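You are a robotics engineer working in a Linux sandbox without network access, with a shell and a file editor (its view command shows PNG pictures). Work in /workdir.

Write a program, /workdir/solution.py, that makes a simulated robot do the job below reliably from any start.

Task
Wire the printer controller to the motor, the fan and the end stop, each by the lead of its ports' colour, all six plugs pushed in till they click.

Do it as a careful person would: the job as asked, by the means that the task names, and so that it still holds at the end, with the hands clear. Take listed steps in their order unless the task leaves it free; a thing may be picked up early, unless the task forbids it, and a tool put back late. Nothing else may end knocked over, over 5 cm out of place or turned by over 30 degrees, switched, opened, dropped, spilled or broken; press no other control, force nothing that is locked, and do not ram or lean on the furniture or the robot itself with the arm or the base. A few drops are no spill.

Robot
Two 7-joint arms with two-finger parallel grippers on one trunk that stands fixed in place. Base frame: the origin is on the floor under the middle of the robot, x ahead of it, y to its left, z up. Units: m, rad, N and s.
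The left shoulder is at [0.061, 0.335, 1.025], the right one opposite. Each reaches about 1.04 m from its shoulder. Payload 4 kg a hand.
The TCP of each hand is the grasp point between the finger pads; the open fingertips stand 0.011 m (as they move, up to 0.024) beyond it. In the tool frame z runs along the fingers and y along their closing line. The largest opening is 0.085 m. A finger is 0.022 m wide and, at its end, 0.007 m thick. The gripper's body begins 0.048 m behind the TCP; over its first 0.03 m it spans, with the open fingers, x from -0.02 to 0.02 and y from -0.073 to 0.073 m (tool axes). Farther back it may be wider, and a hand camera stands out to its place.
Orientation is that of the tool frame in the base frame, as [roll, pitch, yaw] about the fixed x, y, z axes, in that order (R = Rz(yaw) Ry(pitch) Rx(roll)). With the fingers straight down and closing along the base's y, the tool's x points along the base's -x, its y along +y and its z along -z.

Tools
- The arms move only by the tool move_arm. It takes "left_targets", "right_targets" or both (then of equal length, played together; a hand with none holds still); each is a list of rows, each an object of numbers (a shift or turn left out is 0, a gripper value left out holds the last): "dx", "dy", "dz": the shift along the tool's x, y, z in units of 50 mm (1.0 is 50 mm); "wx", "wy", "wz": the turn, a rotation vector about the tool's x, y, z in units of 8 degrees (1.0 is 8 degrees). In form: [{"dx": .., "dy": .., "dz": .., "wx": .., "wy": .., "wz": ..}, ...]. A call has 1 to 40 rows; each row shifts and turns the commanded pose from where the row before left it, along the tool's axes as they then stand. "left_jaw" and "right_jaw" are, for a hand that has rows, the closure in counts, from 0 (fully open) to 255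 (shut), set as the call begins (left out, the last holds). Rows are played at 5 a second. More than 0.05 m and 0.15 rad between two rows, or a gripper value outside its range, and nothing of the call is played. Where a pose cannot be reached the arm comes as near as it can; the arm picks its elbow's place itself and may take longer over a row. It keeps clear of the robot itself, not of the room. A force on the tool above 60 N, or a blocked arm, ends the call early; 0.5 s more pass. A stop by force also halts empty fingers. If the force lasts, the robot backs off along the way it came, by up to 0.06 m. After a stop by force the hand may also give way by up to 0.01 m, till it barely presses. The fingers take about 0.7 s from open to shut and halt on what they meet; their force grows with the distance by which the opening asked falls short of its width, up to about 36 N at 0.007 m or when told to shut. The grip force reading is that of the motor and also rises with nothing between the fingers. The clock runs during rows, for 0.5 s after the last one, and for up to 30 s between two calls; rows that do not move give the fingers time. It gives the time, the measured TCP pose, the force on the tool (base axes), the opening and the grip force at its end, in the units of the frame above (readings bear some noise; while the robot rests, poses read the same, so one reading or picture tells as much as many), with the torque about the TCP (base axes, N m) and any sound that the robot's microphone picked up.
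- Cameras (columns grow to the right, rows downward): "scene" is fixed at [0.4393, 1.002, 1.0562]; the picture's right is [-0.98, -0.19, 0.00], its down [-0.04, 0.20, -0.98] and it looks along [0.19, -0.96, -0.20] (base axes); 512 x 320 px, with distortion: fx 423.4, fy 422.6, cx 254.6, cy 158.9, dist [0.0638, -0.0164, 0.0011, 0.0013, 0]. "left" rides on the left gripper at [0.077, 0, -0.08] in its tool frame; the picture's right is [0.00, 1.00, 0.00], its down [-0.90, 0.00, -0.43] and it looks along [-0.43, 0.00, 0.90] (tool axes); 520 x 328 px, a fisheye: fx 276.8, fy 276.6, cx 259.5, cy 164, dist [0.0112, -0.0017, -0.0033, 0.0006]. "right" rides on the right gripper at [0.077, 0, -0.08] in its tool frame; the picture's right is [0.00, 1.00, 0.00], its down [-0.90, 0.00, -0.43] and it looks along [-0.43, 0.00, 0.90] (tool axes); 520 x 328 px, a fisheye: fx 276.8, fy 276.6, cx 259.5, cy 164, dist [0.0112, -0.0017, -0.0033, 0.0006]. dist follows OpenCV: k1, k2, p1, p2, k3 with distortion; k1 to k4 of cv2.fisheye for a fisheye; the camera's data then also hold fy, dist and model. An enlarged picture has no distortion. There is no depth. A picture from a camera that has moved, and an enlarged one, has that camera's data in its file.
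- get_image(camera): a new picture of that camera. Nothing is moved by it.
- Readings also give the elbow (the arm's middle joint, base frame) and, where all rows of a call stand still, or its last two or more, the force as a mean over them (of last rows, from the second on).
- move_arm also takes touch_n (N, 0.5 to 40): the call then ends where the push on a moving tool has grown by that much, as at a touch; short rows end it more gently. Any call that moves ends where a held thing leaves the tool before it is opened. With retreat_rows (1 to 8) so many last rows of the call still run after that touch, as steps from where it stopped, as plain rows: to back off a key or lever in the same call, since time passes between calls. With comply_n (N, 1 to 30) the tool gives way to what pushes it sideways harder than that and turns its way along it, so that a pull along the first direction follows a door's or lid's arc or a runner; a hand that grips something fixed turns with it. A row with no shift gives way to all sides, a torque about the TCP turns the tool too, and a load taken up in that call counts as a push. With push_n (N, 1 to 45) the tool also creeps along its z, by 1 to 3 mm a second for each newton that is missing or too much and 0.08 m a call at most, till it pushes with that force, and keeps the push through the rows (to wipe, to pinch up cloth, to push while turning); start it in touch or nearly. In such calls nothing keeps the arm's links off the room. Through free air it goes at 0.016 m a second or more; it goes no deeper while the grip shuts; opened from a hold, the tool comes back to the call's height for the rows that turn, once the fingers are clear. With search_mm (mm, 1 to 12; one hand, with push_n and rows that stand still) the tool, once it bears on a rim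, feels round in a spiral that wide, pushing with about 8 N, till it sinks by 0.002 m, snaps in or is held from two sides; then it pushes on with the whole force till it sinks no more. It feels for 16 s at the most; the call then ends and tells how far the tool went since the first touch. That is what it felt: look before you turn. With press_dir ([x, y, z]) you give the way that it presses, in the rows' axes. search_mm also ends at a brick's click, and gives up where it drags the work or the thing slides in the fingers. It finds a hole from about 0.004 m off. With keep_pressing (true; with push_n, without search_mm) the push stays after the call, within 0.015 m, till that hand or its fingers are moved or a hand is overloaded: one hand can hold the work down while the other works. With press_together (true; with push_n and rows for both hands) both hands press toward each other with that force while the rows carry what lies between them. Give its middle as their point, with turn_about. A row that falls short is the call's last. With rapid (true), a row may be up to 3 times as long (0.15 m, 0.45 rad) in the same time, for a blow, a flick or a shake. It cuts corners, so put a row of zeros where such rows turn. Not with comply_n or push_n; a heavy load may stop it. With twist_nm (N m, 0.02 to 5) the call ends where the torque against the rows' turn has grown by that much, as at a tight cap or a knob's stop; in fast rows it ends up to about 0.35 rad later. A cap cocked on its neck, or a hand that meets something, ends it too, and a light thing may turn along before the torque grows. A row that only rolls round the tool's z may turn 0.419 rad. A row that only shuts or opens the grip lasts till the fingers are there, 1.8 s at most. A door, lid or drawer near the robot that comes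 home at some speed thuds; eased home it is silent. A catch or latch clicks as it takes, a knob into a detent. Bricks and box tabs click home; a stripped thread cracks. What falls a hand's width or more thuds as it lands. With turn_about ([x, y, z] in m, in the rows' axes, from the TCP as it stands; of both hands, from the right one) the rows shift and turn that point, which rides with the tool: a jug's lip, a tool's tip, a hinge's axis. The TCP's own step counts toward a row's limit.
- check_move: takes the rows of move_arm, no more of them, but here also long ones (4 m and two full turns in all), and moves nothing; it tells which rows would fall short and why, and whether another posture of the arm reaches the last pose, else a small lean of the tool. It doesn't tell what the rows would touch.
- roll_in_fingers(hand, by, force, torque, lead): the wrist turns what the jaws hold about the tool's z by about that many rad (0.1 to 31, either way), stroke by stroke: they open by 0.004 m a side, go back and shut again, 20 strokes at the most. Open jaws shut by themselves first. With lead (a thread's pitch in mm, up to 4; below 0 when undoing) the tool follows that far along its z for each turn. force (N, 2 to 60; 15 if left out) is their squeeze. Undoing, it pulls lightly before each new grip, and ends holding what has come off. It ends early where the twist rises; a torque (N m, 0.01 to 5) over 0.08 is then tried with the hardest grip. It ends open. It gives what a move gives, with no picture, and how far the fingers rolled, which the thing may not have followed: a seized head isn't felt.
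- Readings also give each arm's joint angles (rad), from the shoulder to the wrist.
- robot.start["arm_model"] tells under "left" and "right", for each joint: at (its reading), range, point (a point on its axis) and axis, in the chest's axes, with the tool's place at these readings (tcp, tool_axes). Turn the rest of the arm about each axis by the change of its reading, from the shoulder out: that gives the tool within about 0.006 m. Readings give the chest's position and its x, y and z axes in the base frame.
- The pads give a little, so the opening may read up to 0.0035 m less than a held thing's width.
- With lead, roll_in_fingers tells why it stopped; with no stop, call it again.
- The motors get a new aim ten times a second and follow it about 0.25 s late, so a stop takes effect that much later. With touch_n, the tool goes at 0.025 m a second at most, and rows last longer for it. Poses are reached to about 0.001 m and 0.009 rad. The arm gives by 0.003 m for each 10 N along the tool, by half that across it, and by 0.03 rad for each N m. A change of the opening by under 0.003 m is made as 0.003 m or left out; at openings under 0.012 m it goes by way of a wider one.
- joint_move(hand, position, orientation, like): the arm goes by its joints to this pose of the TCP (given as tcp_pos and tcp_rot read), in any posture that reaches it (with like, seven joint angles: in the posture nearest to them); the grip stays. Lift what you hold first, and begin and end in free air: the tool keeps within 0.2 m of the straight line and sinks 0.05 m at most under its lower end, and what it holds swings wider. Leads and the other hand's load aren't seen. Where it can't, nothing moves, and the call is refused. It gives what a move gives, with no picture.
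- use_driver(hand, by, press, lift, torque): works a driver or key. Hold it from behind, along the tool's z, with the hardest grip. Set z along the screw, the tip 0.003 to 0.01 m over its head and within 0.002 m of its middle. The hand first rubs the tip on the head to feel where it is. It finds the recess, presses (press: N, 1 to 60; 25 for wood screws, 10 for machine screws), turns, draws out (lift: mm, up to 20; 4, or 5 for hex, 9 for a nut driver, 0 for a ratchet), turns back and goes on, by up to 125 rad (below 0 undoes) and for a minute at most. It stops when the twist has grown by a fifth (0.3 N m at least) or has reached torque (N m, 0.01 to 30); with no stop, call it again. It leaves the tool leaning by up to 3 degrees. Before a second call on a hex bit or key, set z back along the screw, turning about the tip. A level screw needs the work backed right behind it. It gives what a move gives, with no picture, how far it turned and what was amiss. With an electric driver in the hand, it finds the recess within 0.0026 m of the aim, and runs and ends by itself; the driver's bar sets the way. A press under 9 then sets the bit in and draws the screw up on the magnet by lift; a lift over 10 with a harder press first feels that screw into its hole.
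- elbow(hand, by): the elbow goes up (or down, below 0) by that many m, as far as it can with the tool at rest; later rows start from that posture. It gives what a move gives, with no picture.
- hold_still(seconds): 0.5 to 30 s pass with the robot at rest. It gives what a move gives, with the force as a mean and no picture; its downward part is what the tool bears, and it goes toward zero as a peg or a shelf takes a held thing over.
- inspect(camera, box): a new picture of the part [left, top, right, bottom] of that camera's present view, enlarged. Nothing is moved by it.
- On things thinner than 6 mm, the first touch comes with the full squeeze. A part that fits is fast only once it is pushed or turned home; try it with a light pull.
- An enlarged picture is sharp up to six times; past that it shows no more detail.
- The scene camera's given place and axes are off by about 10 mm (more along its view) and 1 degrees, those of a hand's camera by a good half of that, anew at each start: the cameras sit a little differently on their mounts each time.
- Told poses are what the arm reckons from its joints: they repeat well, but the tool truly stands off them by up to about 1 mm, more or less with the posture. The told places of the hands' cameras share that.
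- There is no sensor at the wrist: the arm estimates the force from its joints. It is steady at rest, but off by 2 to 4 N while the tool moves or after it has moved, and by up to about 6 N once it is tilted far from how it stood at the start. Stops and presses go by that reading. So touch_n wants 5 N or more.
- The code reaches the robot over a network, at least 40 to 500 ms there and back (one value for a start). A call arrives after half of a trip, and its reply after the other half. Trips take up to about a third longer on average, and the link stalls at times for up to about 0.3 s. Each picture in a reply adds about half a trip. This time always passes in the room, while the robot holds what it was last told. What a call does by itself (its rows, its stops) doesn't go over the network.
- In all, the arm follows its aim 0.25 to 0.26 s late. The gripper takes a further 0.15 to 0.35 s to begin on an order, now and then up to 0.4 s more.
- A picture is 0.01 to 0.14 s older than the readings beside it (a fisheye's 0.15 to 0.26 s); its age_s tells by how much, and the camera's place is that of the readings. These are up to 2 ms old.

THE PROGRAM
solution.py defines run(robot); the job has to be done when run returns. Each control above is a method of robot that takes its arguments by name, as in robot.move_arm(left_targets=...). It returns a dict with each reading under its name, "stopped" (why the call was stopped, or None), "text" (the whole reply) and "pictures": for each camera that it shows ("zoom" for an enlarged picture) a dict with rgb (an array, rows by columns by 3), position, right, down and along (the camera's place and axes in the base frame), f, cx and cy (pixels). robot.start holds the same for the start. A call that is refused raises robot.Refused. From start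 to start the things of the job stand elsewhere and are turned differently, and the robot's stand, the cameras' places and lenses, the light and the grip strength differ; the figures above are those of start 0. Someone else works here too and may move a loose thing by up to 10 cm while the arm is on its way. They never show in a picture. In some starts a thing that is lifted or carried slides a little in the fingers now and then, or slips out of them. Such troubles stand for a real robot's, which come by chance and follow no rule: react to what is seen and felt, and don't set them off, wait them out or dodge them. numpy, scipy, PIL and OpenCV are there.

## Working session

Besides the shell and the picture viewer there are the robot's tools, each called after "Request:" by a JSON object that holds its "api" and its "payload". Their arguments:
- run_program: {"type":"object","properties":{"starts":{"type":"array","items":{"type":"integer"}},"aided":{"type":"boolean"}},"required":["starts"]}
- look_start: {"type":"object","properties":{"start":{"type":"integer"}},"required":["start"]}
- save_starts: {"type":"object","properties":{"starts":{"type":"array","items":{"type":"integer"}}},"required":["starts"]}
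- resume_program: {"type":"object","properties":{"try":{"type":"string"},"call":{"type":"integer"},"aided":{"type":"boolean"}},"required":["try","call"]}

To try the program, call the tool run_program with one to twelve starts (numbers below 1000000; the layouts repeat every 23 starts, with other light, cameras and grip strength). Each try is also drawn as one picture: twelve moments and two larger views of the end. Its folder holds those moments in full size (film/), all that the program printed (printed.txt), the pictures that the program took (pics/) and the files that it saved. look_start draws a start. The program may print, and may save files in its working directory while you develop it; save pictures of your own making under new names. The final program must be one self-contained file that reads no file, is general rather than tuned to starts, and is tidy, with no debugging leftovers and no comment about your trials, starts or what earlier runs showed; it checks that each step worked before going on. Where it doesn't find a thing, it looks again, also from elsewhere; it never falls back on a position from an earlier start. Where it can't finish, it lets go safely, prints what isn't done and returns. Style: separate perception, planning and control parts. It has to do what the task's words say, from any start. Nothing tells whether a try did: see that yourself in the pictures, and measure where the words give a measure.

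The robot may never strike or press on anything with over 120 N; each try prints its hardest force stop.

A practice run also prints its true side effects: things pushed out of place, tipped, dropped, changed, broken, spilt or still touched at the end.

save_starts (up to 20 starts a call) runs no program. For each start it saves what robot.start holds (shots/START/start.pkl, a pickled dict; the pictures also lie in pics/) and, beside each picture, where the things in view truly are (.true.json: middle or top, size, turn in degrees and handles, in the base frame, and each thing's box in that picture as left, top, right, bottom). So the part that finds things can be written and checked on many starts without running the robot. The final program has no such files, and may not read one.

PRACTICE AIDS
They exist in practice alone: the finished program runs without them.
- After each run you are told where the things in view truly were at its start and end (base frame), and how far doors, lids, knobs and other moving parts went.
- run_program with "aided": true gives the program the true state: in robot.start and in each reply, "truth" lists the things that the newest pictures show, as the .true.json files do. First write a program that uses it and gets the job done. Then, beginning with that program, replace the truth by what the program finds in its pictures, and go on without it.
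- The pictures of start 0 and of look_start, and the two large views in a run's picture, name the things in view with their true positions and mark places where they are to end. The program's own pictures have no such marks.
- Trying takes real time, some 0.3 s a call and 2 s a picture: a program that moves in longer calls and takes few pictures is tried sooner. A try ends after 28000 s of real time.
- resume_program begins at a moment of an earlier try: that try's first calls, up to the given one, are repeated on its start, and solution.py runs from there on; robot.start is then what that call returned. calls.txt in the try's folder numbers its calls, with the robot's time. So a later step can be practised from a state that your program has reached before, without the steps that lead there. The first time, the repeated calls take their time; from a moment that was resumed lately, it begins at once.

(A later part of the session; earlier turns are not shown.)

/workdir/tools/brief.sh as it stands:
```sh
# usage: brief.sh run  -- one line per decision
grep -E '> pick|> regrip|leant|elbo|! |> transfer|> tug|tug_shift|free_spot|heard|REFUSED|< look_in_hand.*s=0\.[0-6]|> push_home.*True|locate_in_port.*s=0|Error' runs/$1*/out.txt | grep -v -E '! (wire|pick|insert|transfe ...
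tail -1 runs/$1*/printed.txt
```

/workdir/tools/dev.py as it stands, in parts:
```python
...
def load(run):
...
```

View /workdir/runs/034_start2013/film.png

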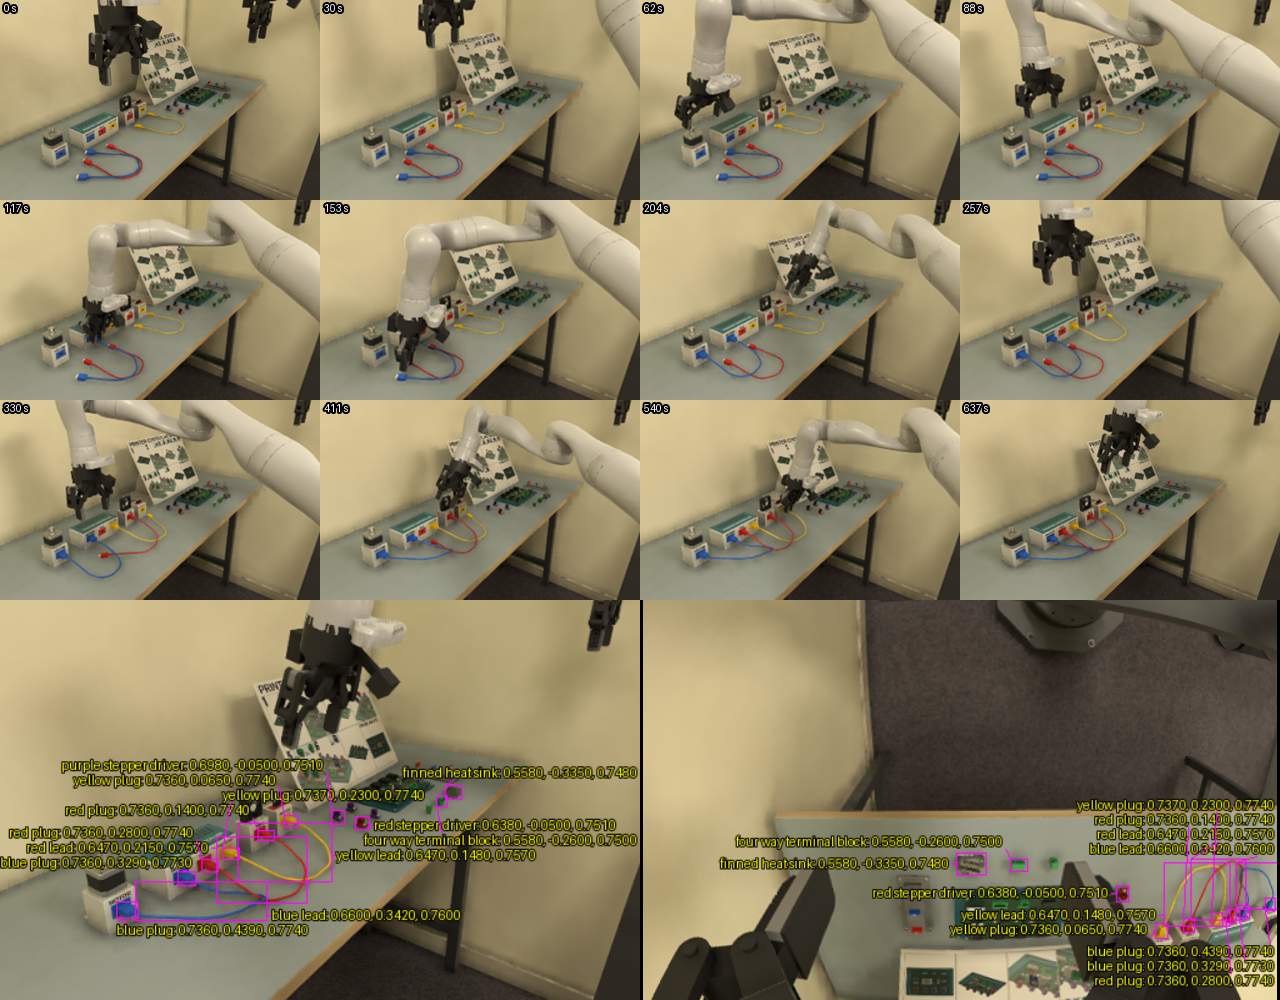

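View /workdir/runs/034_start2014/film.png

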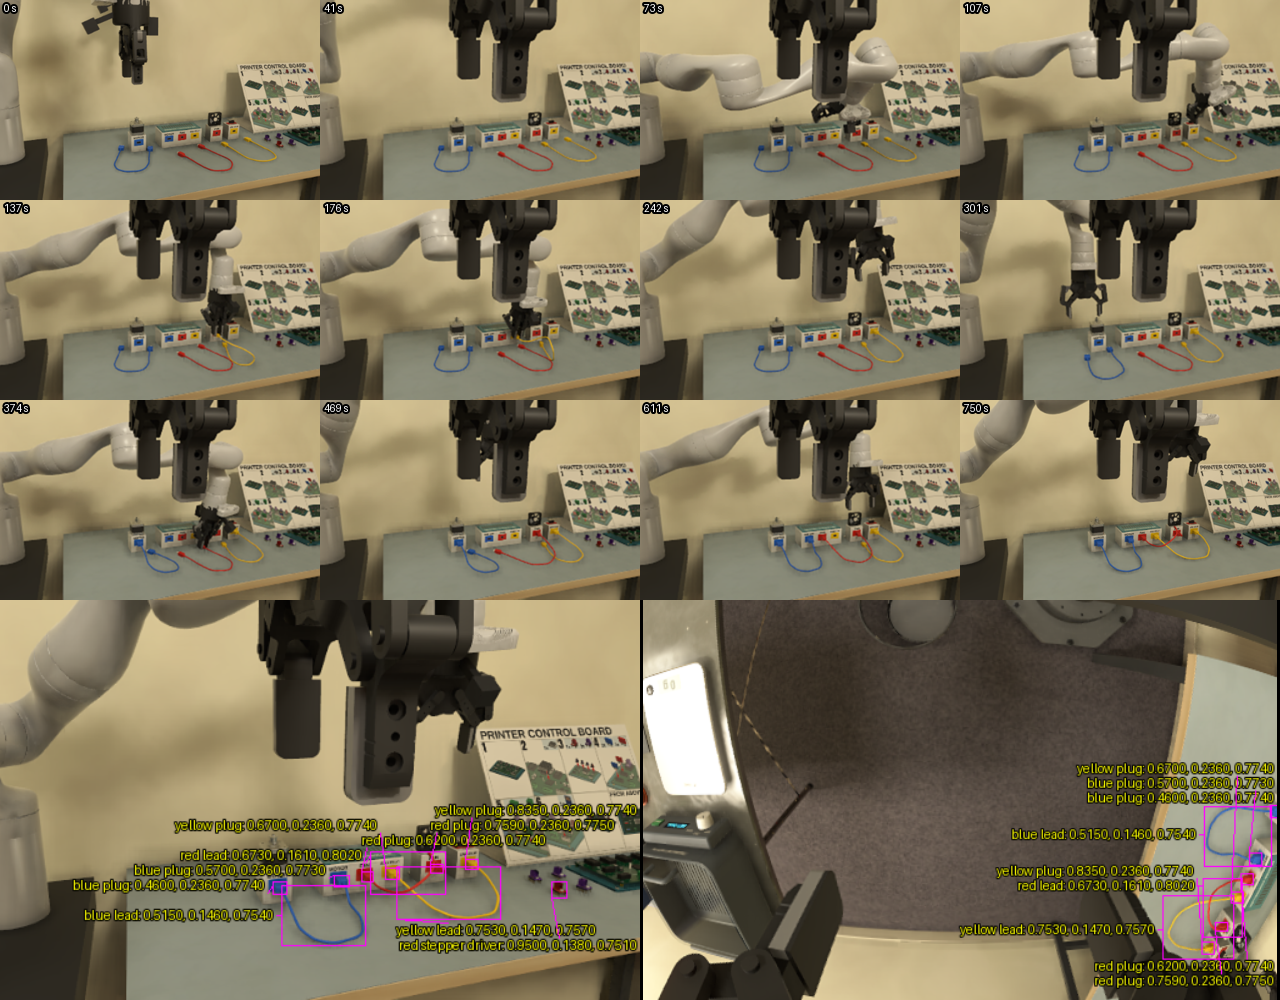

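```bash
cd /workdir; sh tools/brief.sh 034_start2013 170 | grep -v -E 'elbo' | tail -45; echo; sh tools/brief.sh 034_start2014 170 | grep -v -E 'elbo' | tail -45
```

```text
> pick( (blue <[726.54 363.09 744.77] [-0. -0. 30.]> s=0.88) (back 16.5 lean 12 roll 0 gap 5.0 h 1) cost 0.00 stretch 0.594
#60 t122 move 8 {'push_n': 29, 'press_dir': [-0.98, -0.0, 0.2]} <[726.4 329.9 795.3] [-179.7 10.8 -180. ]> F [-28.2, -1.2, 7.3] o 18.0 heard: snap
> pick( (blue <[654.44 455.2 744.77] [-0. -0. 28.3]> s=0.85) (back 16.5 lean 12 roll 0 gap 5.0 h 1) cost 0.00 stretch 0.528
#88 t183 move 8 {'push_n': 29, 'press_dir': [-0.98, -0.01, 0.2]} <[727. 440. 795.4] [-179.6 10.8 -179.9]> F [-28.8, -4.6, 8.3] o 18.0 heard: snap
> pick( (yellow <[713.69 144.6 744.77] [-0. -0. 13.5]> s=0.90) (back 16.5 lean 12 roll 0 gap 5.0 h 1) cost 0.00 stretch 0.608
#115 t242 T21 <[726.2 229.5 794.8] [ 180. 11.8 -179.9]> F [-2.1, 0.0, -0.1] o 15.6 heard: snap STOP
> pick( (red <[696.5 297.5 744.77] [ 0. -0. 5.9]> s=0.97) (back 16.5 lean 12 roll 0 gap 5.0 h 1) cost 0.00 stretch 0.555
#144 t305 T21 <[724.8 139.6 795.7] [ 179.9 12.2 -179.9]> F [2.6, -1.6, 0.1] o 12.8 heard: snap STOP
> pick( (red <[678.56 352.37 744.77] [ 0. -0. 48.1]> s=0.91) (back 14.0 lean -20 roll 0 gap 5.0 h 1) cost 2.14 stretch 0.693
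> regrip( )
= free_spot() -> <[677.97 301.53 744.77] [ 0. 0. 20.]> 0.3s
= free_spot() -> <[697.96 281.51 744.77] [ 0. 0. -0.]> 0.6s
> regrip( )
= free_spot() -> <[677.97 301.53 744.77] [ 0. 0. -0.]> 0.2s
= free_spot() -> <[657.94 261.55 744.77] [ 0. 0. 20.]> 0.6s
! bring_down Setback('the red plug did not get to a free spot')
! regrip Setback('the red plug did not get to a free spot')
= free_spot() -> <[677.97 301.53 744.77] [ 0. 0. -0.]> 0.2s
= free_spot() -> <[707.94 261.51 744.77] [ 0. 0. -20.]> 0.6s
= locate_in_port(V186 fan/red ) -> (red <[747.18 138.99 773.58] [-0.1 1. -0.4]> s=0.92) 0.1s
> pick( (red <[707.45 274.76 745.6 ] [-1.3 13.4 -9.9]> s=0.97) (back 16.5 lean 12 roll 0 gap 5.0 h 1) cost 0.00 stretch 0.644
! lift Setback('the red lead did not come up freely')
! pick Setback('the red lead did not come up freely')
= locate_in_port(V206 fan/red ) -> (red <[746.99 139.09 773.57] [-0.2 0.9 -0.3]> s=0.94) 0.1s
> pick( (red <[699.18 298.92 745.86] [ 0.6 14.2 9.2]> s=0.90) (back 16.5 lean 12 roll 0 gap 5.0 h 1) cost 0.35 stretch 0.640
#227 t486 T21 <[727.8 279.7 796.5] [-179.8 0.9 -179.8]> F [-2.0, 0.8, -1.7] o 12.8 heard: snap STOP
> pick( (yellow <[734.57 43.21 744.77] [ 0. -0. -23.7]> s=0.98) (back 14.0 lean 18 roll 0 gap 5.0 h 1) cost 0.22 stretch 0.617
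#255 t544 T21 <[726.5 64.4 795.4] [-180. 17.5 179.9]> F [-2.0, 0.2, 0.7] o 15.6 heard: snap STOP
= locate_in_port(V261 controller/blue ) -> (blue <[746.29 328.73 773.02] [-0.3 -2.1 3.4]> s=0.83) 0.1s
= locate_in_port(V261 controller/red ) -> (red <[747.04 279.24 773.15] [ 0.1 0.2 -0.2]> s=0.97) 0.1s
= locate_in_port(V265 fan/red ) -> (red <[747.12 138.92 773.59] [-0.1 1.1 -0.3]> s=0.94) 0.1s
= locate_in_port(V267 end stop/yellow ) -> (yellow <[747.63 63.91 772.98] [0.6 0.8 0.3]> s=0.98) 0.2s
= locate_in_port(V278 controller/blue ) -> (blue <[746.49 328.95 773.03] [-0.3 -2.2 3.4]> s=0.88) 0.4s
= locate_in_port(V278 controller/red ) -> (red <[747.21 279.23 773.17] [-0.1 0.2 -0.3]> s=0.95) 0.4s
= locate_in_port(V278 controller/yellow ) -> (yellow <[747.38 228.91 773.02] [-0.4 -0.7 0.4]> s=0.98) 0.1s
= locate_in_port(V282 fan/red ) -> (red <[747.28 139.02 773.58] [-0.2 0.9 -0.4]> s=0.94) 0.2s
= locate_in_port(V284 end stop/yellow ) -> (yellow <[747.35 64.03 772.98] [0.5 0.7 0.1]> s=0.98) 0.1s
= locate_in_port(V295 controller/blue ) -> (blue <[746.64 328.68 773.02] [-0.3 -2. 2.4]> s=0.86) 0.1s
= locate_in_port(V295 controller/red ) -> (red <[747.12 278.86 773.17] [-0.2 0.4 -0.4]> s=0.95) 0.1s
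= locate_in_port(V299 fan/red ) -> (red <[747.2 138.82 773.58] [-0.2 1. -0.5]> s=0.91) 0.1s
= locate_in_port(V301 end stop/yellow ) -> (yellow <[747.35 63.82 772.97] [0.5 0.7 0.2]> s=0.98) 0.1s
Done: all six plugs clicked and are seen to be home.

> pick( (yellow <[875.74 230.14  97.2]> s=1.00) (back 16.5 lean 0 roll -20 gap 2.5 h 0) cost 4.32 stretch 0.717
> regrip( )
= free_spot() -> <[726.27 207.3  89.7]> 0.1s
= free_spot() -> <[726.27 207.3  89.7]> 0.5s
#66 t176 T21 <[669.2 226.3 795.4] [-179.8 14. -90.7]> F [1.7, -13.0, 0.9] o 15.5 heard: snap
> transfer( controller/yellow end stop/yellow )
#76 t202 T40 <[659.8 202.4 789.5] [-145.3 9.5 -83.7]> F [1.9, -0.1, 1.3] o 18.7 heard: pop
#85 t231 move 8 {'push_n': 29, 'press_dir': [-0.98, 0.01, 0.17]} <[824.3 228.8 788.6] [-145.8 7.5 -85.7]> F [2.4, -28.2, 0.9] o 18.7 heard: snap
> tug( (blue <[410.36 294.98  68.6]> s=0.90) )
= free_spot() -> <[416.28 208.67  89.7]> 0.2s
= tug_shift() -> [ 10. -90. 0.] 0.0s
> pick( (blue <[411.41 217.75  82.3]> s=1.00) (back 16.5 lean 12 roll 0 gap 5.0 h 1) cost 0.00 stretch 0.395
#129 t337 T21 <[459.7 226.7 796.9] [179.6 10.6 -90.6]> F [-2.5, -15.8, 1.1] o 18.0 heard: snap
> pick( (red <[673.45 221.59  110.8]> s=0.92) (back 16.5 lean 12 roll 0 gap 5.0 h 1) cost 0.00 stretch 0.672
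#156 t402 move 8 {'push_n': 29, 'press_dir': [-0.98, 0.01, 0.19]} <[619.3 227.5 796.9] [-179.7 9.9 -91. ]> F [-0.2, -27.8, 0.5] o 13.2 heard: snap
> transfer( controller/red fan/red )
#165 t427 T40 <[608.6 201.8 788.4] [-139.7 9.2 -82.4]> F [0.5, 1.1, 0.9] o 16.8 heard: pop
#174 t455 move 8 {'push_n': 29, 'press_dir': [-0.98, 0.0, 0.19]} <[747.4 228.9 788.5] [-140.4 7.3 -84.8]> F [1.0, -27.3, 0.7] o 16.8 heard: snap
> pick( (blue <[489.7 233.05  121.9]> s=0.86) (back 16.5 lean 12 roll 0 gap 5.0 h 1) cost 0.00 stretch 0.506
#202 t519 T21 <[569.5 227.4 796.9] [179.8 11.3 -90.7]> F [1.5, -12.0, 2.5] o 18.0 heard: snap
> pick( (red <[576.39 206.84  121.2]> s=1.00) (back 16.5 lean 12 roll 0 gap 5.0 h 1) cost 0.44 stretch 0.596
#229 t583 move 8 {'push_n': 29, 'press_dir': [-0.98, 0.01, 0.19]} <[619.4 228.3 797.1] [-180. 10.4 -91.2]> F [-1.3, -29.3, 0.7] o 13.2 heard: snap
> tug( (yellow <[767.12 214.26  73.8]> s=0.83) )
! tug Setback('there is no way to take hold of the yellow lead')
> tug( (yellow <[767.05 214.23  73.8]> s=0.84) )
= free_spot() -> <[716.19 187.34  89.7]> 0.2s
= tug_shift() -> [-50. -30. 0.] 0.0s
> pick( (yellow <[745.88 218.18  82.]> s=1.00) (back 25.0 lean 12 roll 0 gap 5.0 h 1) cost 9.10 stretch 0.705
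< look_in_hand (yellow <[-23.46 -0.1 26.57] [180. -11.6 180. ]> s=0.65)
< look_in_hand (yellow <[-24.44 -0.01 27.13] [179.9 -11.9 179.9]> s=0.68)
#289 t723 T21 <[669.2 218.6 796.5] [180. 10.7 -90.7]> F [0.5, -11.0, -0.3] o 15.5 heard: snap
= locate_in_port(V295 controller/red ) -> (red <[618.89 247.76 774.48] [-0.1 0.3 89.8]> s=0.97) 0.1s
= locate_in_port(V299 fan/red ) -> (red <[758.61 246.71 774.84] [-0.5 0.8 86.2]> s=0.95) 0.1s
Done: all six plugs clicked and are seen to be home.
```

```bash
cd /workdir; python3 - <<'E'
import pickle,glob,numpy as np
rows=[]
for f in glob.glob('shots/*/start.pkl'):
    s=pickle.load(open(f,'rb')); c=np.array(s['pictures']['scene']['position']); r=np.array(s['right_tcp_pos'])
    rest=np.array([0.32,-0.36,1.1])
    pts=np.array([r+(rest-r)*t+[0,0,h] for t in np.linspace(0,1,20) for h in np.linspace(0,0.35,8)])
    rows.append((np.linalg.norm(pts-c,axis=1).min().round(3),f.split('/')[1],c.round(2).tolist(),r.round(2).tolist()))
rows.sort()
for r in rows[:10]: print(r)
print(len(rows))
E
ls runs/034_start2014/ runs/034_start2014/film | head -40
```

```text
(np.float64(0.096), '558', [0.33, -0.46, 1.25], [0.38, -0.03, 1.08])
(np.float64(0.1), '518', [0.29, -0.45, 1.23], [0.38, -0.01, 1.11])
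(np.float64(0.121), '7', [0.3, -0.47, 1.07], [0.46, -0.04, 1.0])
(np.float64(0.132), '4', [0.35, -0.49, 1.07], [0.38, 0.02, 1.01])
(np.float64(0.166), '525', [0.37, -0.52, 1.23], [0.38, -0.02, 1.08])
(np.float64(0.188), '10', [0.45, -0.5, 1.25], [0.38, -0.02, 1.09])
(np.float64(0.206), '519', [0.26, -0.56, 1.15], [0.45, -0.08, 1.11])
(np.float64(0.215), '505', [0.42, -0.55, 1.19], [0.37, -0.03, 1.04])
(np.float64(0.233), '516', [0.47, -0.54, 1.1], [0.38, -0.01, 1.04])
(np.float64(0.236), '16', [0.31, -0.6, 1.15], [0.38, -0.03, 1.03])
103
runs/034_start2014/:
calls.txt
film
film.png
log.pkl
out.txt
pics
printed.txt
solution.py

runs/034_start2014/film:
00_0s.png
01_41s.png
02_73s.png
03_107s.png
04_137s.png
05_176s.png
06_242s.png
07_301s.png
08_374s.png
09_469s.png
10_611s.png
11_750s.png
```

```bash
cd /workdir; python3 - <<'E'
import re,glob,numpy as np
E=[];T=[]
for f in glob.glob('runs/03*_start*/out.txt'):
    for l in open(f):
        m=re.search(r'<\[([^\]]*)\] \[[^\]]*\]> F .* e \[([^\]]*)\]',l)
        if m: T.append(np.array(m[1].split(),float)/1000); E.append(np.array(m[2].split(','),float))
E=np.array(E);T=np.array(T)
print(len(E)); print('elbow',E[E[:,1].argsort()[:5]]); print('tcp',T[T[:,1].argsort()[:5]])
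for y in (-0.36,-0.3,-0.28):
    seg=np.array([[0.32,y,1.1+h] for h in np.linspace(0,0.35,8)])
    print(y,[np.linalg.norm(A[:,None]-seg,axis=2).min().round(3) for A in (E,T)])
E
grep -m3 -n "right_elbow\|right_tcp_pos" runs/034_start2014/calls.txt | cut -c1-200; head -5 runs/034_start2014/calls.txt | cut -c1-200
```

```text
9376
elbow [[ 0.09 -0.09  1.07]
 [ 0.09 -0.09  1.06]
 [ 0.1  -0.09  1.06]
 [ 0.11 -0.09  1.05]
 [ 0.06 -0.09  1.04]]
tcp [[ 0.5524 -0.0781  1.0896]
 [ 0.6227 -0.0552  0.8769]
 [ 0.6214 -0.0508  0.8702]
 [ 0.6629 -0.0502  0.8782]
 [ 0.6716 -0.0434  0.8754]]
-0.36 [np.float64(0.318), np.float64(0.365)]
-0.3 [np.float64(0.262), np.float64(0.321)]
-0.28 [np.float64(0.244), np.float64(0.308)]
1 3.5 s move_arm
2 5.0 s move_arm
3 6.2 s elbow
4 24.0 s joint_move
5 26.4 s move_arm
```

```bash
cd /workdir; cat src/*.py > solution.py; cp solution.py /tmp/final_candidate.py; wc -l solution.py; awk 'length>120' solution.py | wc -l; python3 -m pyflakes solution.py 2>&1 | head; python3 -c "
import importlib.util as u
s=u.spec_from_file_location('s','solution.py'); m=u.module_from_spec(s); s.loader.exec_module(m); print(m.run)"; grep -n -i -E "open\(|pickle|truth|debug|trial|imwrite|\bsave|todo|start [0-9]|earlier run" solution.py; grep -n "print(" solution.py; grep -n -B3 -A1 "^# ------" solution.py | head -40; md5sum solution.py
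```

```text
1773 solution.py
0
python3.13: No module named pyflakes
<function run at 0x7f31e8ee2ca0>
1744:                print(f"Setback: {setback}.")
1772:            print(f"Stopped: {trouble}.")
1773:    print(job.report())
59-SEAM = np.array([[FINGER_WIDTH / 2, 0, 0], [FINGER_WIDTH / 2, 0, 12 * MM]])  # between the shut fingers
60-
61-
62:# ---------------------------------------------------------------- geometry
63-
--
196-        return min(gaps)
197-
198-
199:# -------------------------------------------------------------- perception
200-
--
748-    return -port.pose.inverse()(pose.p)[0]
749-
750-
751:# ---------------------------------------------------------------- planning
752-
--
1169-    return min(plugs, key=cost)
1170-
1171-
1172:# ----------------------------------------------------------------- control
1173-
6d21c68d734665b0f3bbd0a308d3ac28  solution.py
```

Request:
{"api": "run_program", "payload": {"starts": [46000,46001,46002,46003,46004,46005,46006,46007,46008,46009,46010,46011]}}

```text
start 46000: the program ran to its end; ended at 605 s after 246 calls; force stops 0; side effects: none; picture: runs/035_start46000/film.png
truly, at the start (base frame, m): blue lead middle [0.67, 0.384, 0.743]; blue plug middle [0.731, 0.471, 0.745], turned -63.0 degrees; blue plug middle [0.776, 0.382, 0.745], turned -63.0 degrees; red lead middle [0.615, 0.228, 0.743]; red plug middle [0.708, 0.28, 0.745], turned -89.0 degrees; red plug middle [0.71, 0.18, 0.745], turned -89.0 degrees; yellow lead middle [0.475, 0.201, 0.74]; yellow plug middle [0.578, 0.237, 0.746], turned -101.0 degrees; yellow plug middle [0.558, 0.129, 0.745], turned -101.0 degrees; red stepper driver middle [0.638, -0.05, 0.751], turned -94.0 degrees; two way terminal block middle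 [0.558, -0.2, 0.75], turned -82.0 degrees; purple stepper driver middle [0.638, -0.105, 0.751], turned -78.0 degrees; purple stepper driver middle [0.698, -0.05, 0.751], turned -99.0 degrees; four way terminal block middle [0.558, -0.26, 0.75], turned -96.0 degrees
truly, at the end (base frame, m): blue lead middle [0.644, 0.385, 0.757]; blue plug middle [0.737, 0.44, 0.774], turned -90.0 degrees; blue plug middle [0.737, 0.33, 0.774], turned -90.0 degrees; red lead middle [0.647, 0.209, 0.758]; red plug middle [0.737, 0.28, 0.774], turned -90.0 degrees; red plug middle [0.737, 0.14, 0.774], turned -90.0 degrees; yellow lead middle [0.647, 0.147, 0.759]; yellow plug middle [0.737, 0.23, 0.774], turned -90.0 degrees; yellow plug middle [0.736, 0.065, 0.774], turned -90.0 degrees; red stepper driver middle [0.638, -0.05, 0.751], turned -94.0 degrees; finned heat sink middle [0.558, -0.335, 0.748], turned -85.0 degrees; four way terminal block middle [0.558, -0.26, 0.75], turned -96.0 degrees; purple stepper driver middle [0.698, -0.05, 0.751], turned -99.0 degrees; two way terminal block middle [0.558, -0.2, 0.75], turned -82.0 degrees
Done: all six plugs clicked and are seen to be home.

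start 46001: the program ran to its end; ended at 680 s after 278 calls; force stops 0; side effects: none; picture: runs/035_start46001/film.png
truly, at the start (base frame, m): blue lead middle [0.558, 0.13, 0.744]; blue plug middle [0.507, 0.225, 0.745], turned 1.0 degrees; blue plug middle [0.607, 0.225, 0.746], turned 1.0 degrees; red lead middle [0.609, 0.199, 0.743]; red plug middle [0.544, 0.283, 0.745], turned 10.0 degrees; red plug middle [0.642, 0.3, 0.745], turned 10.0 degrees; yellow lead middle [0.834, 0.221, 0.743]; yellow plug middle [0.748, 0.29, 0.745], turned 21.0 degrees; yellow plug middle [0.851, 0.329, 0.745], turned 21.0 degrees
truly, at the end (base frame, m): blue lead middle [0.547, 0.254, 0.77]; blue plug middle [0.46, 0.336, 0.774], turned 1.0 degrees; blue plug middle [0.571, 0.336, 0.774], turned 2.0 degrees; red lead middle [0.68, 0.246, 0.764]; red plug middle [0.62, 0.336, 0.774], turned -1.0 degrees; red plug middle [0.76, 0.336, 0.774], turned 0.0 degrees; yellow lead middle [0.753, 0.247, 0.757]; yellow plug middle [0.67, 0.336, 0.774], turned 0.0 degrees; yellow plug middle [0.835, 0.336, 0.774], turned 0.0 degrees; red stepper driver middle [0.95, 0.238, 0.751], turned -4.0 degrees; purple stepper driver middle [0.95, 0.298, 0.751], turned -9.0 degrees
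Setback: the blue lead did not come up freely.
Setback: the hand was stopped on its way.
Done: all six plugs clicked and are seen to be home.

start 46002: the program ran to its end; ended at 548 s after 232 calls; force stops 0; side effects: none; picture: runs/035_start46002/film.png
truly, at the start (base frame, m): blue lead middle [0.622, 0.479, 0.743]; blue plug middle [0.722, 0.517, 0.745], turned -98.0 degrees; blue plug middle [0.709, 0.417, 0.745], turned -98.0 degrees; red lead middle [0.602, 0.312, 0.743]; red plug middle [0.702, 0.35, 0.745], turned -97.0 degrees; red plug middle [0.69, 0.251, 0.745], turned -97.0 degrees; yellow lead middle [0.566, 0.082, 0.743]; yellow plug middle [0.673, 0.107, 0.745], turned -107.0 degrees; yellow plug middle [0.641, 0.002, 0.745], turned -107.0 degrees; two way terminal block middle [0.558, -0.2, 0.75], turned -82.0 degrees; red stepper driver middle [0.638, -0.05, 0.751], turned -94.0 degrees; purple stepper driver middle [0.638, -0.105, 0.751], turned -78.0 degrees; four way terminal block middle [0.558, -0.26, 0.75], turned -96.0 degrees
truly, at the end (base frame, m): blue lead middle [0.644, 0.385, 0.757]; blue plug middle [0.737, 0.44, 0.774], turned -90.0 degrees; blue plug middle [0.736, 0.33, 0.774], turned -90.0 degrees; red lead middle [0.646, 0.21, 0.757]; red plug middle [0.736, 0.28, 0.774], turned -90.0 degrees; red plug middle [0.736, 0.14, 0.774], turned -90.0 degrees; yellow lead middle [0.647, 0.147, 0.758]; yellow plug middle [0.736, 0.23, 0.774], turned -90.0 degrees; yellow plug middle [0.736, 0.065, 0.774], turned -90.0 degrees; finned heat sink middle [0.558, -0.335, 0.748], turned -85.0 degrees; red stepper driver middle [0.638, -0.05, 0.751], turned -94.0 degrees; four way terminal block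 middle [0.558, -0.26, 0.75], turned -96.0 degrees; purple stepper driver middle [0.698, -0.05, 0.751], turned -99.0 degrees
Done: all six plugs clicked and are seen to be home.

start 46003: the program ran to its end; ended at 673 s after 281 calls; force stops 0; side effects: none; picture: runs/035_start46003/film.png
truly, at the start (base frame, m): blue lead middle [0.403, 0.186, 0.744]; blue plug middle [0.403, 0.293, 0.745], turned -29.0 degrees; blue plug middle [0.492, 0.245, 0.746], turned -27.0 degrees; red lead middle [0.494, 0.214, 0.743]; red plug middle [0.487, 0.32, 0.745], turned -24.0 degrees; red plug middle [0.578, 0.279, 0.745], turned -24.0 degrees; yellow lead middle [0.697, 0.143, 0.743]; yellow plug middle [0.651, 0.243, 0.745], turned -5.0 degrees; yellow plug middle [0.76, 0.233, 0.745], turned -5.0 degrees
truly, at the end (base frame, m): blue lead middle [0.547, 0.256, 0.763]; blue plug middle [0.46, 0.336, 0.774], turned 1.0 degrees; blue plug middle [0.57, 0.336, 0.774], turned 1.0 degrees; red lead middle [0.68, 0.248, 0.757]; red plug middle [0.62, 0.336, 0.774], turned 0.0 degrees; red plug middle [0.76, 0.336, 0.774], turned -1.0 degrees; yellow lead middle [0.754, 0.247, 0.757]; yellow plug middle [0.67, 0.336, 0.774], turned 0.0 degrees; yellow plug middle [0.835, 0.336, 0.774], turned 0.0 degrees; red stepper driver middle [0.95, 0.238, 0.751], turned -4.0 degrees; purple stepper driver middle [0.95, 0.298, 0.751], turned -9.0 degrees
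Setback: the yellow plug slid too far in the fingers.
Done: all six plugs clicked and are seen to be home.

start 46004: the program ran to its end; ended at 528 s after 229 calls; force stops 0; side effects: none; picture: runs/035_start46004/film.png
truly, at the start (base frame, m): blue lead middle [0.567, 0.452, 0.743]; blue plug middle [0.673, 0.446, 0.745], turned -121.0 degrees; blue plug middle [0.622, 0.361, 0.745], turned -121.0 degrees; red lead middle [0.586, 0.278, 0.744]; red plug middle [0.683, 0.323, 0.745], turned -93.0 degrees; red plug middle [0.677, 0.223, 0.746], turned -93.0 degrees; yellow lead middle [0.638, 0.172, 0.743]; yellow plug middle [0.682, 0.273, 0.745], turned -54.0 degrees; yellow plug middle [0.747, 0.184, 0.745], turned -54.0 degrees; red stepper driver middle [0.638, -0.05, 0.751], turned -94.0 degrees; two way terminal block middle [0.558, -0.2, 0.75], turned -82.0 degrees; purple stepper driver middle [0.638, -0.105, 0.751], turned -78.0 degrees; four way terminal block middle [0.558, -0.26, 0.75], turned -96.0 degrees; purple stepper driver middle [0.698, -0.05, 0.751], turned -99.0 degrees; purple stepper driver middle [0.698, -0.105, 0.751], turned -84.0 degrees; finned heat sink middle [0.558, -0.335, 0.748], turned -85.0 degrees
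truly, at the end (base frame, m): blue lead middle [0.645, 0.386, 0.756]; blue plug middle [0.737, 0.44, 0.774], turned -90.0 degrees; blue plug middle [0.737, 0.33, 0.774], turned -90.0 degrees; red lead middle [0.646, 0.208, 0.757]; red plug middle [0.737, 0.28, 0.774], turned -90.0 degrees; red plug middle [0.736, 0.14, 0.774], turned -90.0 degrees; yellow lead middle [0.647, 0.151, 0.757]; yellow plug middle [0.736, 0.229, 0.774], turned -90.0 degrees; yellow plug middle [0.736, 0.065, 0.774], turned -90.0 degrees; red stepper driver middle [0.638, -0.05, 0.751], turned -94.0 degrees; finned heat sink middle [0.558, -0.335, 0.748], turned -85.0 degrees; four way terminal block middle [0.558, -0.26, 0.75], turned -96.0 degrees; purple stepper driver middle [0.698, -0.05, 0.751], turned -99.0 degrees
Done: all six plugs clicked and are seen to be home.

start 46005: the program ran to its end; ended at 611 s after 267 calls; force stops 0; side effects: none; picture: runs/035_start46005/film.png
truly, at the start (base frame, m): blue lead middle [0.441, 0.176, 0.743]; blue plug middle [0.415, 0.28, 0.745], turned -14.0 degrees; blue plug middle [0.512, 0.256, 0.745], turned -14.0 degrees; red lead middle [0.62, 0.114, 0.743]; red plug middle [0.594, 0.218, 0.745], turned -14.0 degrees; red plug middle [0.691, 0.193, 0.745], turned -14.0 degrees; yellow lead middle [0.692, 0.066, 0.744]; yellow plug middle [0.626, 0.162, 0.745], turned 8.0 degrees; yellow plug middle [0.735, 0.158, 0.745], turned 11.0 degrees
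truly, at the end (base frame, m): blue lead middle [0.515, 0.144, 0.757]; blue plug middle [0.46, 0.236, 0.774], turned 0.0 degrees; blue plug middle [0.57, 0.236, 0.773], turned 0.0 degrees; red lead middle [0.691, 0.146, 0.757]; red plug middle [0.62, 0.236, 0.774], turned 0.0 degrees; red plug middle [0.76, 0.236, 0.774], turned 0.0 degrees; yellow lead middle [0.753, 0.147, 0.758]; yellow plug middle [0.67, 0.236, 0.774], turned 0.0 degrees; yellow plug middle [0.835, 0.236, 0.774], turned -1.0 degrees
Done: all six plugs clicked and are seen to be home.

start 46006: the program ran to its end; ended at 490 s after 231 calls; force stops 0; side effects: none; picture: runs/035_start46006/film.png
truly, at the start (base frame, m): blue lead middle [0.491, 0.263, 0.742]; blue plug middle [0.561, 0.344, 0.745], turned -69.0 degrees; blue plug middle [0.597, 0.25, 0.746], turned -69.0 degrees; red lead middle [0.622, 0.231, 0.743]; red plug middle [0.702, 0.263, 0.745], turned -78.0 degrees; red plug middle [0.722, 0.165, 0.745], turned -79.0 degrees; yellow lead middle [0.62, 0.076, 0.743]; yellow plug middle [0.716, 0.13, 0.745], turned -91.0 degrees; yellow plug middle [0.714, 0.02, 0.745], turned -91.0 degrees; two way terminal block middle [0.558, -0.2, 0.75], turned -82.0 degrees; red stepper driver middle [0.638, -0.05, 0.751], turned -94.0 degrees; purple stepper driver middle [0.638, -0.105, 0.751], turned -78.0 degrees
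truly, at the end (base frame, m): blue lead middle [0.644, 0.385, 0.757]; blue plug middle [0.737, 0.44, 0.774], turned -90.0 degrees; blue plug middle [0.736, 0.33, 0.774], turned -90.0 degrees; red lead middle [0.653, 0.236, 0.757]; red plug middle [0.736, 0.28, 0.774], turned -90.0 degrees; red plug middle [0.736, 0.14, 0.774], turned -90.0 degrees; yellow lead middle [0.647, 0.147, 0.757]; yellow plug middle [0.737, 0.23, 0.774], turned -90.0 degrees; yellow plug middle [0.736, 0.065, 0.774], turned -90.0 degrees; red stepper driver middle [0.638, -0.05, 0.751], turned -94.0 degrees; finned heat sink middle [0.558, -0.335, 0.748], turned -85.0 degrees; purple stepper driver middle [0.698, -0.05, 0.751], turned -99.0 degrees; four way terminal block middle [0.558, -0.26, 0.75], turned -96.0 degrees
Done: all six plugs clicked and are seen to be home.

start 46007: the program ran to its end; ended at 504 s after 208 calls; force stops 0; side effects: none; picture: runs/035_start46007/film.png
truly, at the start (base frame, m): blue lead middle [0.6, 0.398, 0.743]; blue plug middle [0.664, 0.468, 0.745], turned -60.0 degrees; blue plug middle [0.715, 0.381, 0.745], turned -60.0 degrees; red lead middle [0.55, 0.304, 0.743]; red plug middle [0.646, 0.352, 0.745], turned -91.0 degrees; red plug middle [0.644, 0.252, 0.745], turned -91.0 degrees; yellow lead middle [0.57, 0.007, 0.743]; yellow plug middle [0.619, 0.105, 0.745], turned -57.0 degrees; yellow plug middle [0.68, 0.013, 0.745], turned -57.0 degrees; red stepper driver middle [0.638, -0.05, 0.751], turned -94.0 degrees; two way terminal block middle [0.558, -0.2, 0.75], turned -82.0 degrees; purple stepper driver middle [0.638, -0.105, 0.751], turned -78.0 degrees
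truly, at the end (base frame, m): blue lead middle [0.648, 0.405, 0.758]; blue plug middle [0.736, 0.44, 0.773], turned -90.0 degrees; blue plug middle [0.737, 0.33, 0.774], turned -90.0 degrees; red lead middle [0.646, 0.21, 0.757]; red plug middle [0.737, 0.28, 0.774], turned -90.0 degrees; red plug middle [0.736, 0.14, 0.774], turned -90.0 degrees; yellow lead middle [0.647, 0.148, 0.758]; yellow plug middle [0.737, 0.229, 0.774], turned -90.0 degrees; yellow plug middle [0.736, 0.065, 0.773], turned -90.0 degrees; red stepper driver middle [0.638, -0.05, 0.751], turned -94.0 degrees; finned heat sink middle [0.558, -0.335, 0.748], turned -85.0 degrees; four way terminal block middle [0.558, -0.26, 0.75], turned -96.0 degrees; purple stepper driver middle [0.698, -0.05, 0.751], turned -99.0 degrees
Done: all six plugs clicked and are seen to be home.

start 46008: the program ran to its end; ended at 708 s after 299 calls; force stops 0; side effects: none; picture: runs/035_start46008/film.png
truly, at the start (base frame, m): blue lead middle [0.614, 0.077, 0.743]; blue plug middle [0.551, 0.163, 0.745], turned 8.0 degrees; blue plug middle [0.65, 0.177, 0.745], turned 8.0 degrees; red lead middle [0.593, 0.154, 0.749]; red plug middle [0.544, 0.249, 0.745], turned -3.0 degrees; red plug middle [0.644, 0.244, 0.746], turned -3.0 degrees; yellow lead middle [0.801, 0.171, 0.743]; yellow plug middle [0.731, 0.255, 0.745], turned 10.0 degrees; yellow plug middle [0.839, 0.274, 0.745], turned 10.0 degrees
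truly, at the end (base frame, m): blue lead middle [0.515, 0.194, 0.758]; blue plug middle [0.46, 0.286, 0.774], turned -1.0 degrees; blue plug middle [0.57, 0.286, 0.774], turned 0.0 degrees; red lead middle [0.69, 0.196, 0.762]; red plug middle [0.62, 0.286, 0.774], turned 0.0 degrees; red plug middle [0.76, 0.286, 0.774], turned -1.0 degrees; yellow lead middle [0.752, 0.197, 0.757]; yellow plug middle [0.67, 0.286, 0.774], turned 0.0 degrees; yellow plug middle [0.835, 0.286, 0.774], turned -1.0 degrees; red stepper driver middle [0.95, 0.188, 0.751], turned -4.0 degrees; purple stepper driver middle [0.95, 0.248, 0.751], turned -9.0 degrees
Setback: the yellow plug slid too far in the fingers.
Done: all six plugs clicked and are seen to be home.

start 46009: the program ran to its end; ended at 616 s after 279 calls; force stops 0; side effects: none; picture: runs/035_start46009/film.png
truly, at the start (base frame, m): blue lead middle [0.474, 0.043, 0.743]; blue plug middle [0.399, 0.118, 0.745], turned 17.0 degrees; blue plug middle [0.495, 0.148, 0.745], turned 17.0 degrees; red lead middle [0.551, 0.131, 0.743]; red plug middle [0.51, 0.237, 0.745], turned -15.0 degrees; red plug middle [0.606, 0.212, 0.745], turned -15.0 degrees; yellow lead middle [0.769, 0.09, 0.743]; yellow plug middle [0.744, 0.197, 0.745], turned -17.0 degrees; yellow plug middle [0.849, 0.165, 0.745], turned -17.0 degrees
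truly, at the end (base frame, m): blue lead middle [0.515, 0.144, 0.757]; blue plug middle [0.46, 0.236, 0.774], turned 0.0 degrees; blue plug middle [0.57, 0.236, 0.774], turned 0.0 degrees; red lead middle [0.703, 0.147, 0.759]; red plug middle [0.62, 0.236, 0.774], turned 0.0 degrees; red plug middle [0.76, 0.236, 0.774], turned 0.0 degrees; yellow lead middle [0.753, 0.147, 0.757]; yellow plug middle [0.67, 0.236, 0.774], turned 1.0 degrees; yellow plug middle [0.835, 0.236, 0.774], turned 0.0 degrees; red stepper driver middle [0.95, 0.138, 0.751], turned -4.0 degrees; purple stepper driver middle [0.95, 0.198, 0.751], turned -9.0 degrees
Done: all six plugs clicked and are seen to be home.

start 46010: the program ran to its end; ended at 519 s after 231 calls; force stops 0; side effects: none; picture: runs/035_start46010/film.png
truly, at the start (base frame, m): blue lead middle [0.525, 0.166, 0.743]; blue plug middle [0.448, 0.24, 0.745], turned 18.0 degrees; blue plug middle [0.543, 0.271, 0.745], turned 18.0 degrees; red lead middle [0.605, 0.162, 0.745]; red plug middle [0.595, 0.261, 0.746], turned -27.0 degrees; red plug middle [0.693, 0.235, 0.745], turned -28.0 degrees; yellow lead middle [0.862, 0.149, 0.743]; yellow plug middle [0.765, 0.202, 0.745], turned 31.0 degrees; yellow plug middle [0.859, 0.259, 0.745], turned 31.0 degrees
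truly, at the end (base frame, m): blue lead middle [0.515, 0.244, 0.757]; blue plug middle [0.46, 0.336, 0.774], turned 0.0 degrees; blue plug middle [0.57, 0.336, 0.774], turned 0.0 degrees; red lead middle [0.69, 0.246, 0.758]; red plug middle [0.62, 0.336, 0.774], turned 0.0 degrees; red plug middle [0.76, 0.336, 0.774], turned 0.0 degrees; yellow lead middle [0.752, 0.247, 0.757]; yellow plug middle [0.67, 0.336, 0.774], turned 1.0 degrees; yellow plug middle [0.835, 0.336, 0.774], turned -1.0 degrees; red stepper driver middle [0.95, 0.238, 0.751], turned -4.0 degrees; purple stepper driver middle [0.95, 0.298, 0.751], turned -9.0 degrees
Done: all six plugs clicked and are seen to be home.

start 46011: the program ran to its end; ended at 520 s after 208 calls; force stops 0; side effects: none; picture: runs/035_start46011/film.png
truly, at the start (base frame, m): blue lead middle [0.589, 0.507, 0.743]; blue plug middle [0.694, 0.489, 0.745], turned -128.0 degrees; blue plug middle [0.633, 0.41, 0.745], turned -128.0 degrees; red lead middle [0.624, 0.188, 0.743]; red plug middle [0.683, 0.276, 0.745], turned -62.0 degrees; red plug middle [0.73, 0.188, 0.745], turned -62.0 degrees; yellow lead middle [0.605, 0.055, 0.743]; yellow plug middle [0.702, 0.107, 0.745], turned -92.0 degrees; yellow plug middle [0.699, -0.003, 0.745], turned -92.0 degrees; two way terminal block middle [0.558, -0.2, 0.75], turned -82.0 degrees; red stepper driver middle [0.638, -0.05, 0.751], turned -94.0 degrees; purple stepper driver middle [0.638, -0.105, 0.751], turned -78.0 degrees; four way terminal block middle [0.558, -0.26, 0.75], turned -96.0 degrees; purple stepper driver middle [0.698, -0.05, 0.751], turned -99.0 degrees; purple stepper driver middle [0.698, -0.105, 0.751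], turned -84.0 degrees; finned heat sink middle [0.558, -0.335, 0.748], turned -85.0 degrees
truly, at the end (base frame, m): blue lead middle [0.644, 0.385, 0.757]; blue plug middle [0.736, 0.44, 0.774], turned -90.0 degrees; blue plug middle [0.736, 0.33, 0.774], turned -90.0 degrees; red lead middle [0.646, 0.211, 0.757]; red plug middle [0.736, 0.28, 0.774], turned -90.0 degrees; red plug middle [0.736, 0.14, 0.774], turned -90.0 degrees; yellow lead middle [0.647, 0.147, 0.758]; yellow plug middle [0.736, 0.23, 0.774], turned -90.0 degrees; yellow plug middle [0.736, 0.065, 0.774], turned -90.0 degrees; red stepper driver middle [0.638, -0.05, 0.751], turned -94.0 degrees; finned heat sink middle [0.558, -0.335, 0.748], turned -85.0 degrees; purple stepper driver middle [0.698, -0.05, 0.751], turned -99.0 degrees; four way terminal block middle [0.558, -0.26, 0.75], turned -96.0 degrees
Done: all six plugs clicked and are seen to be home.
```

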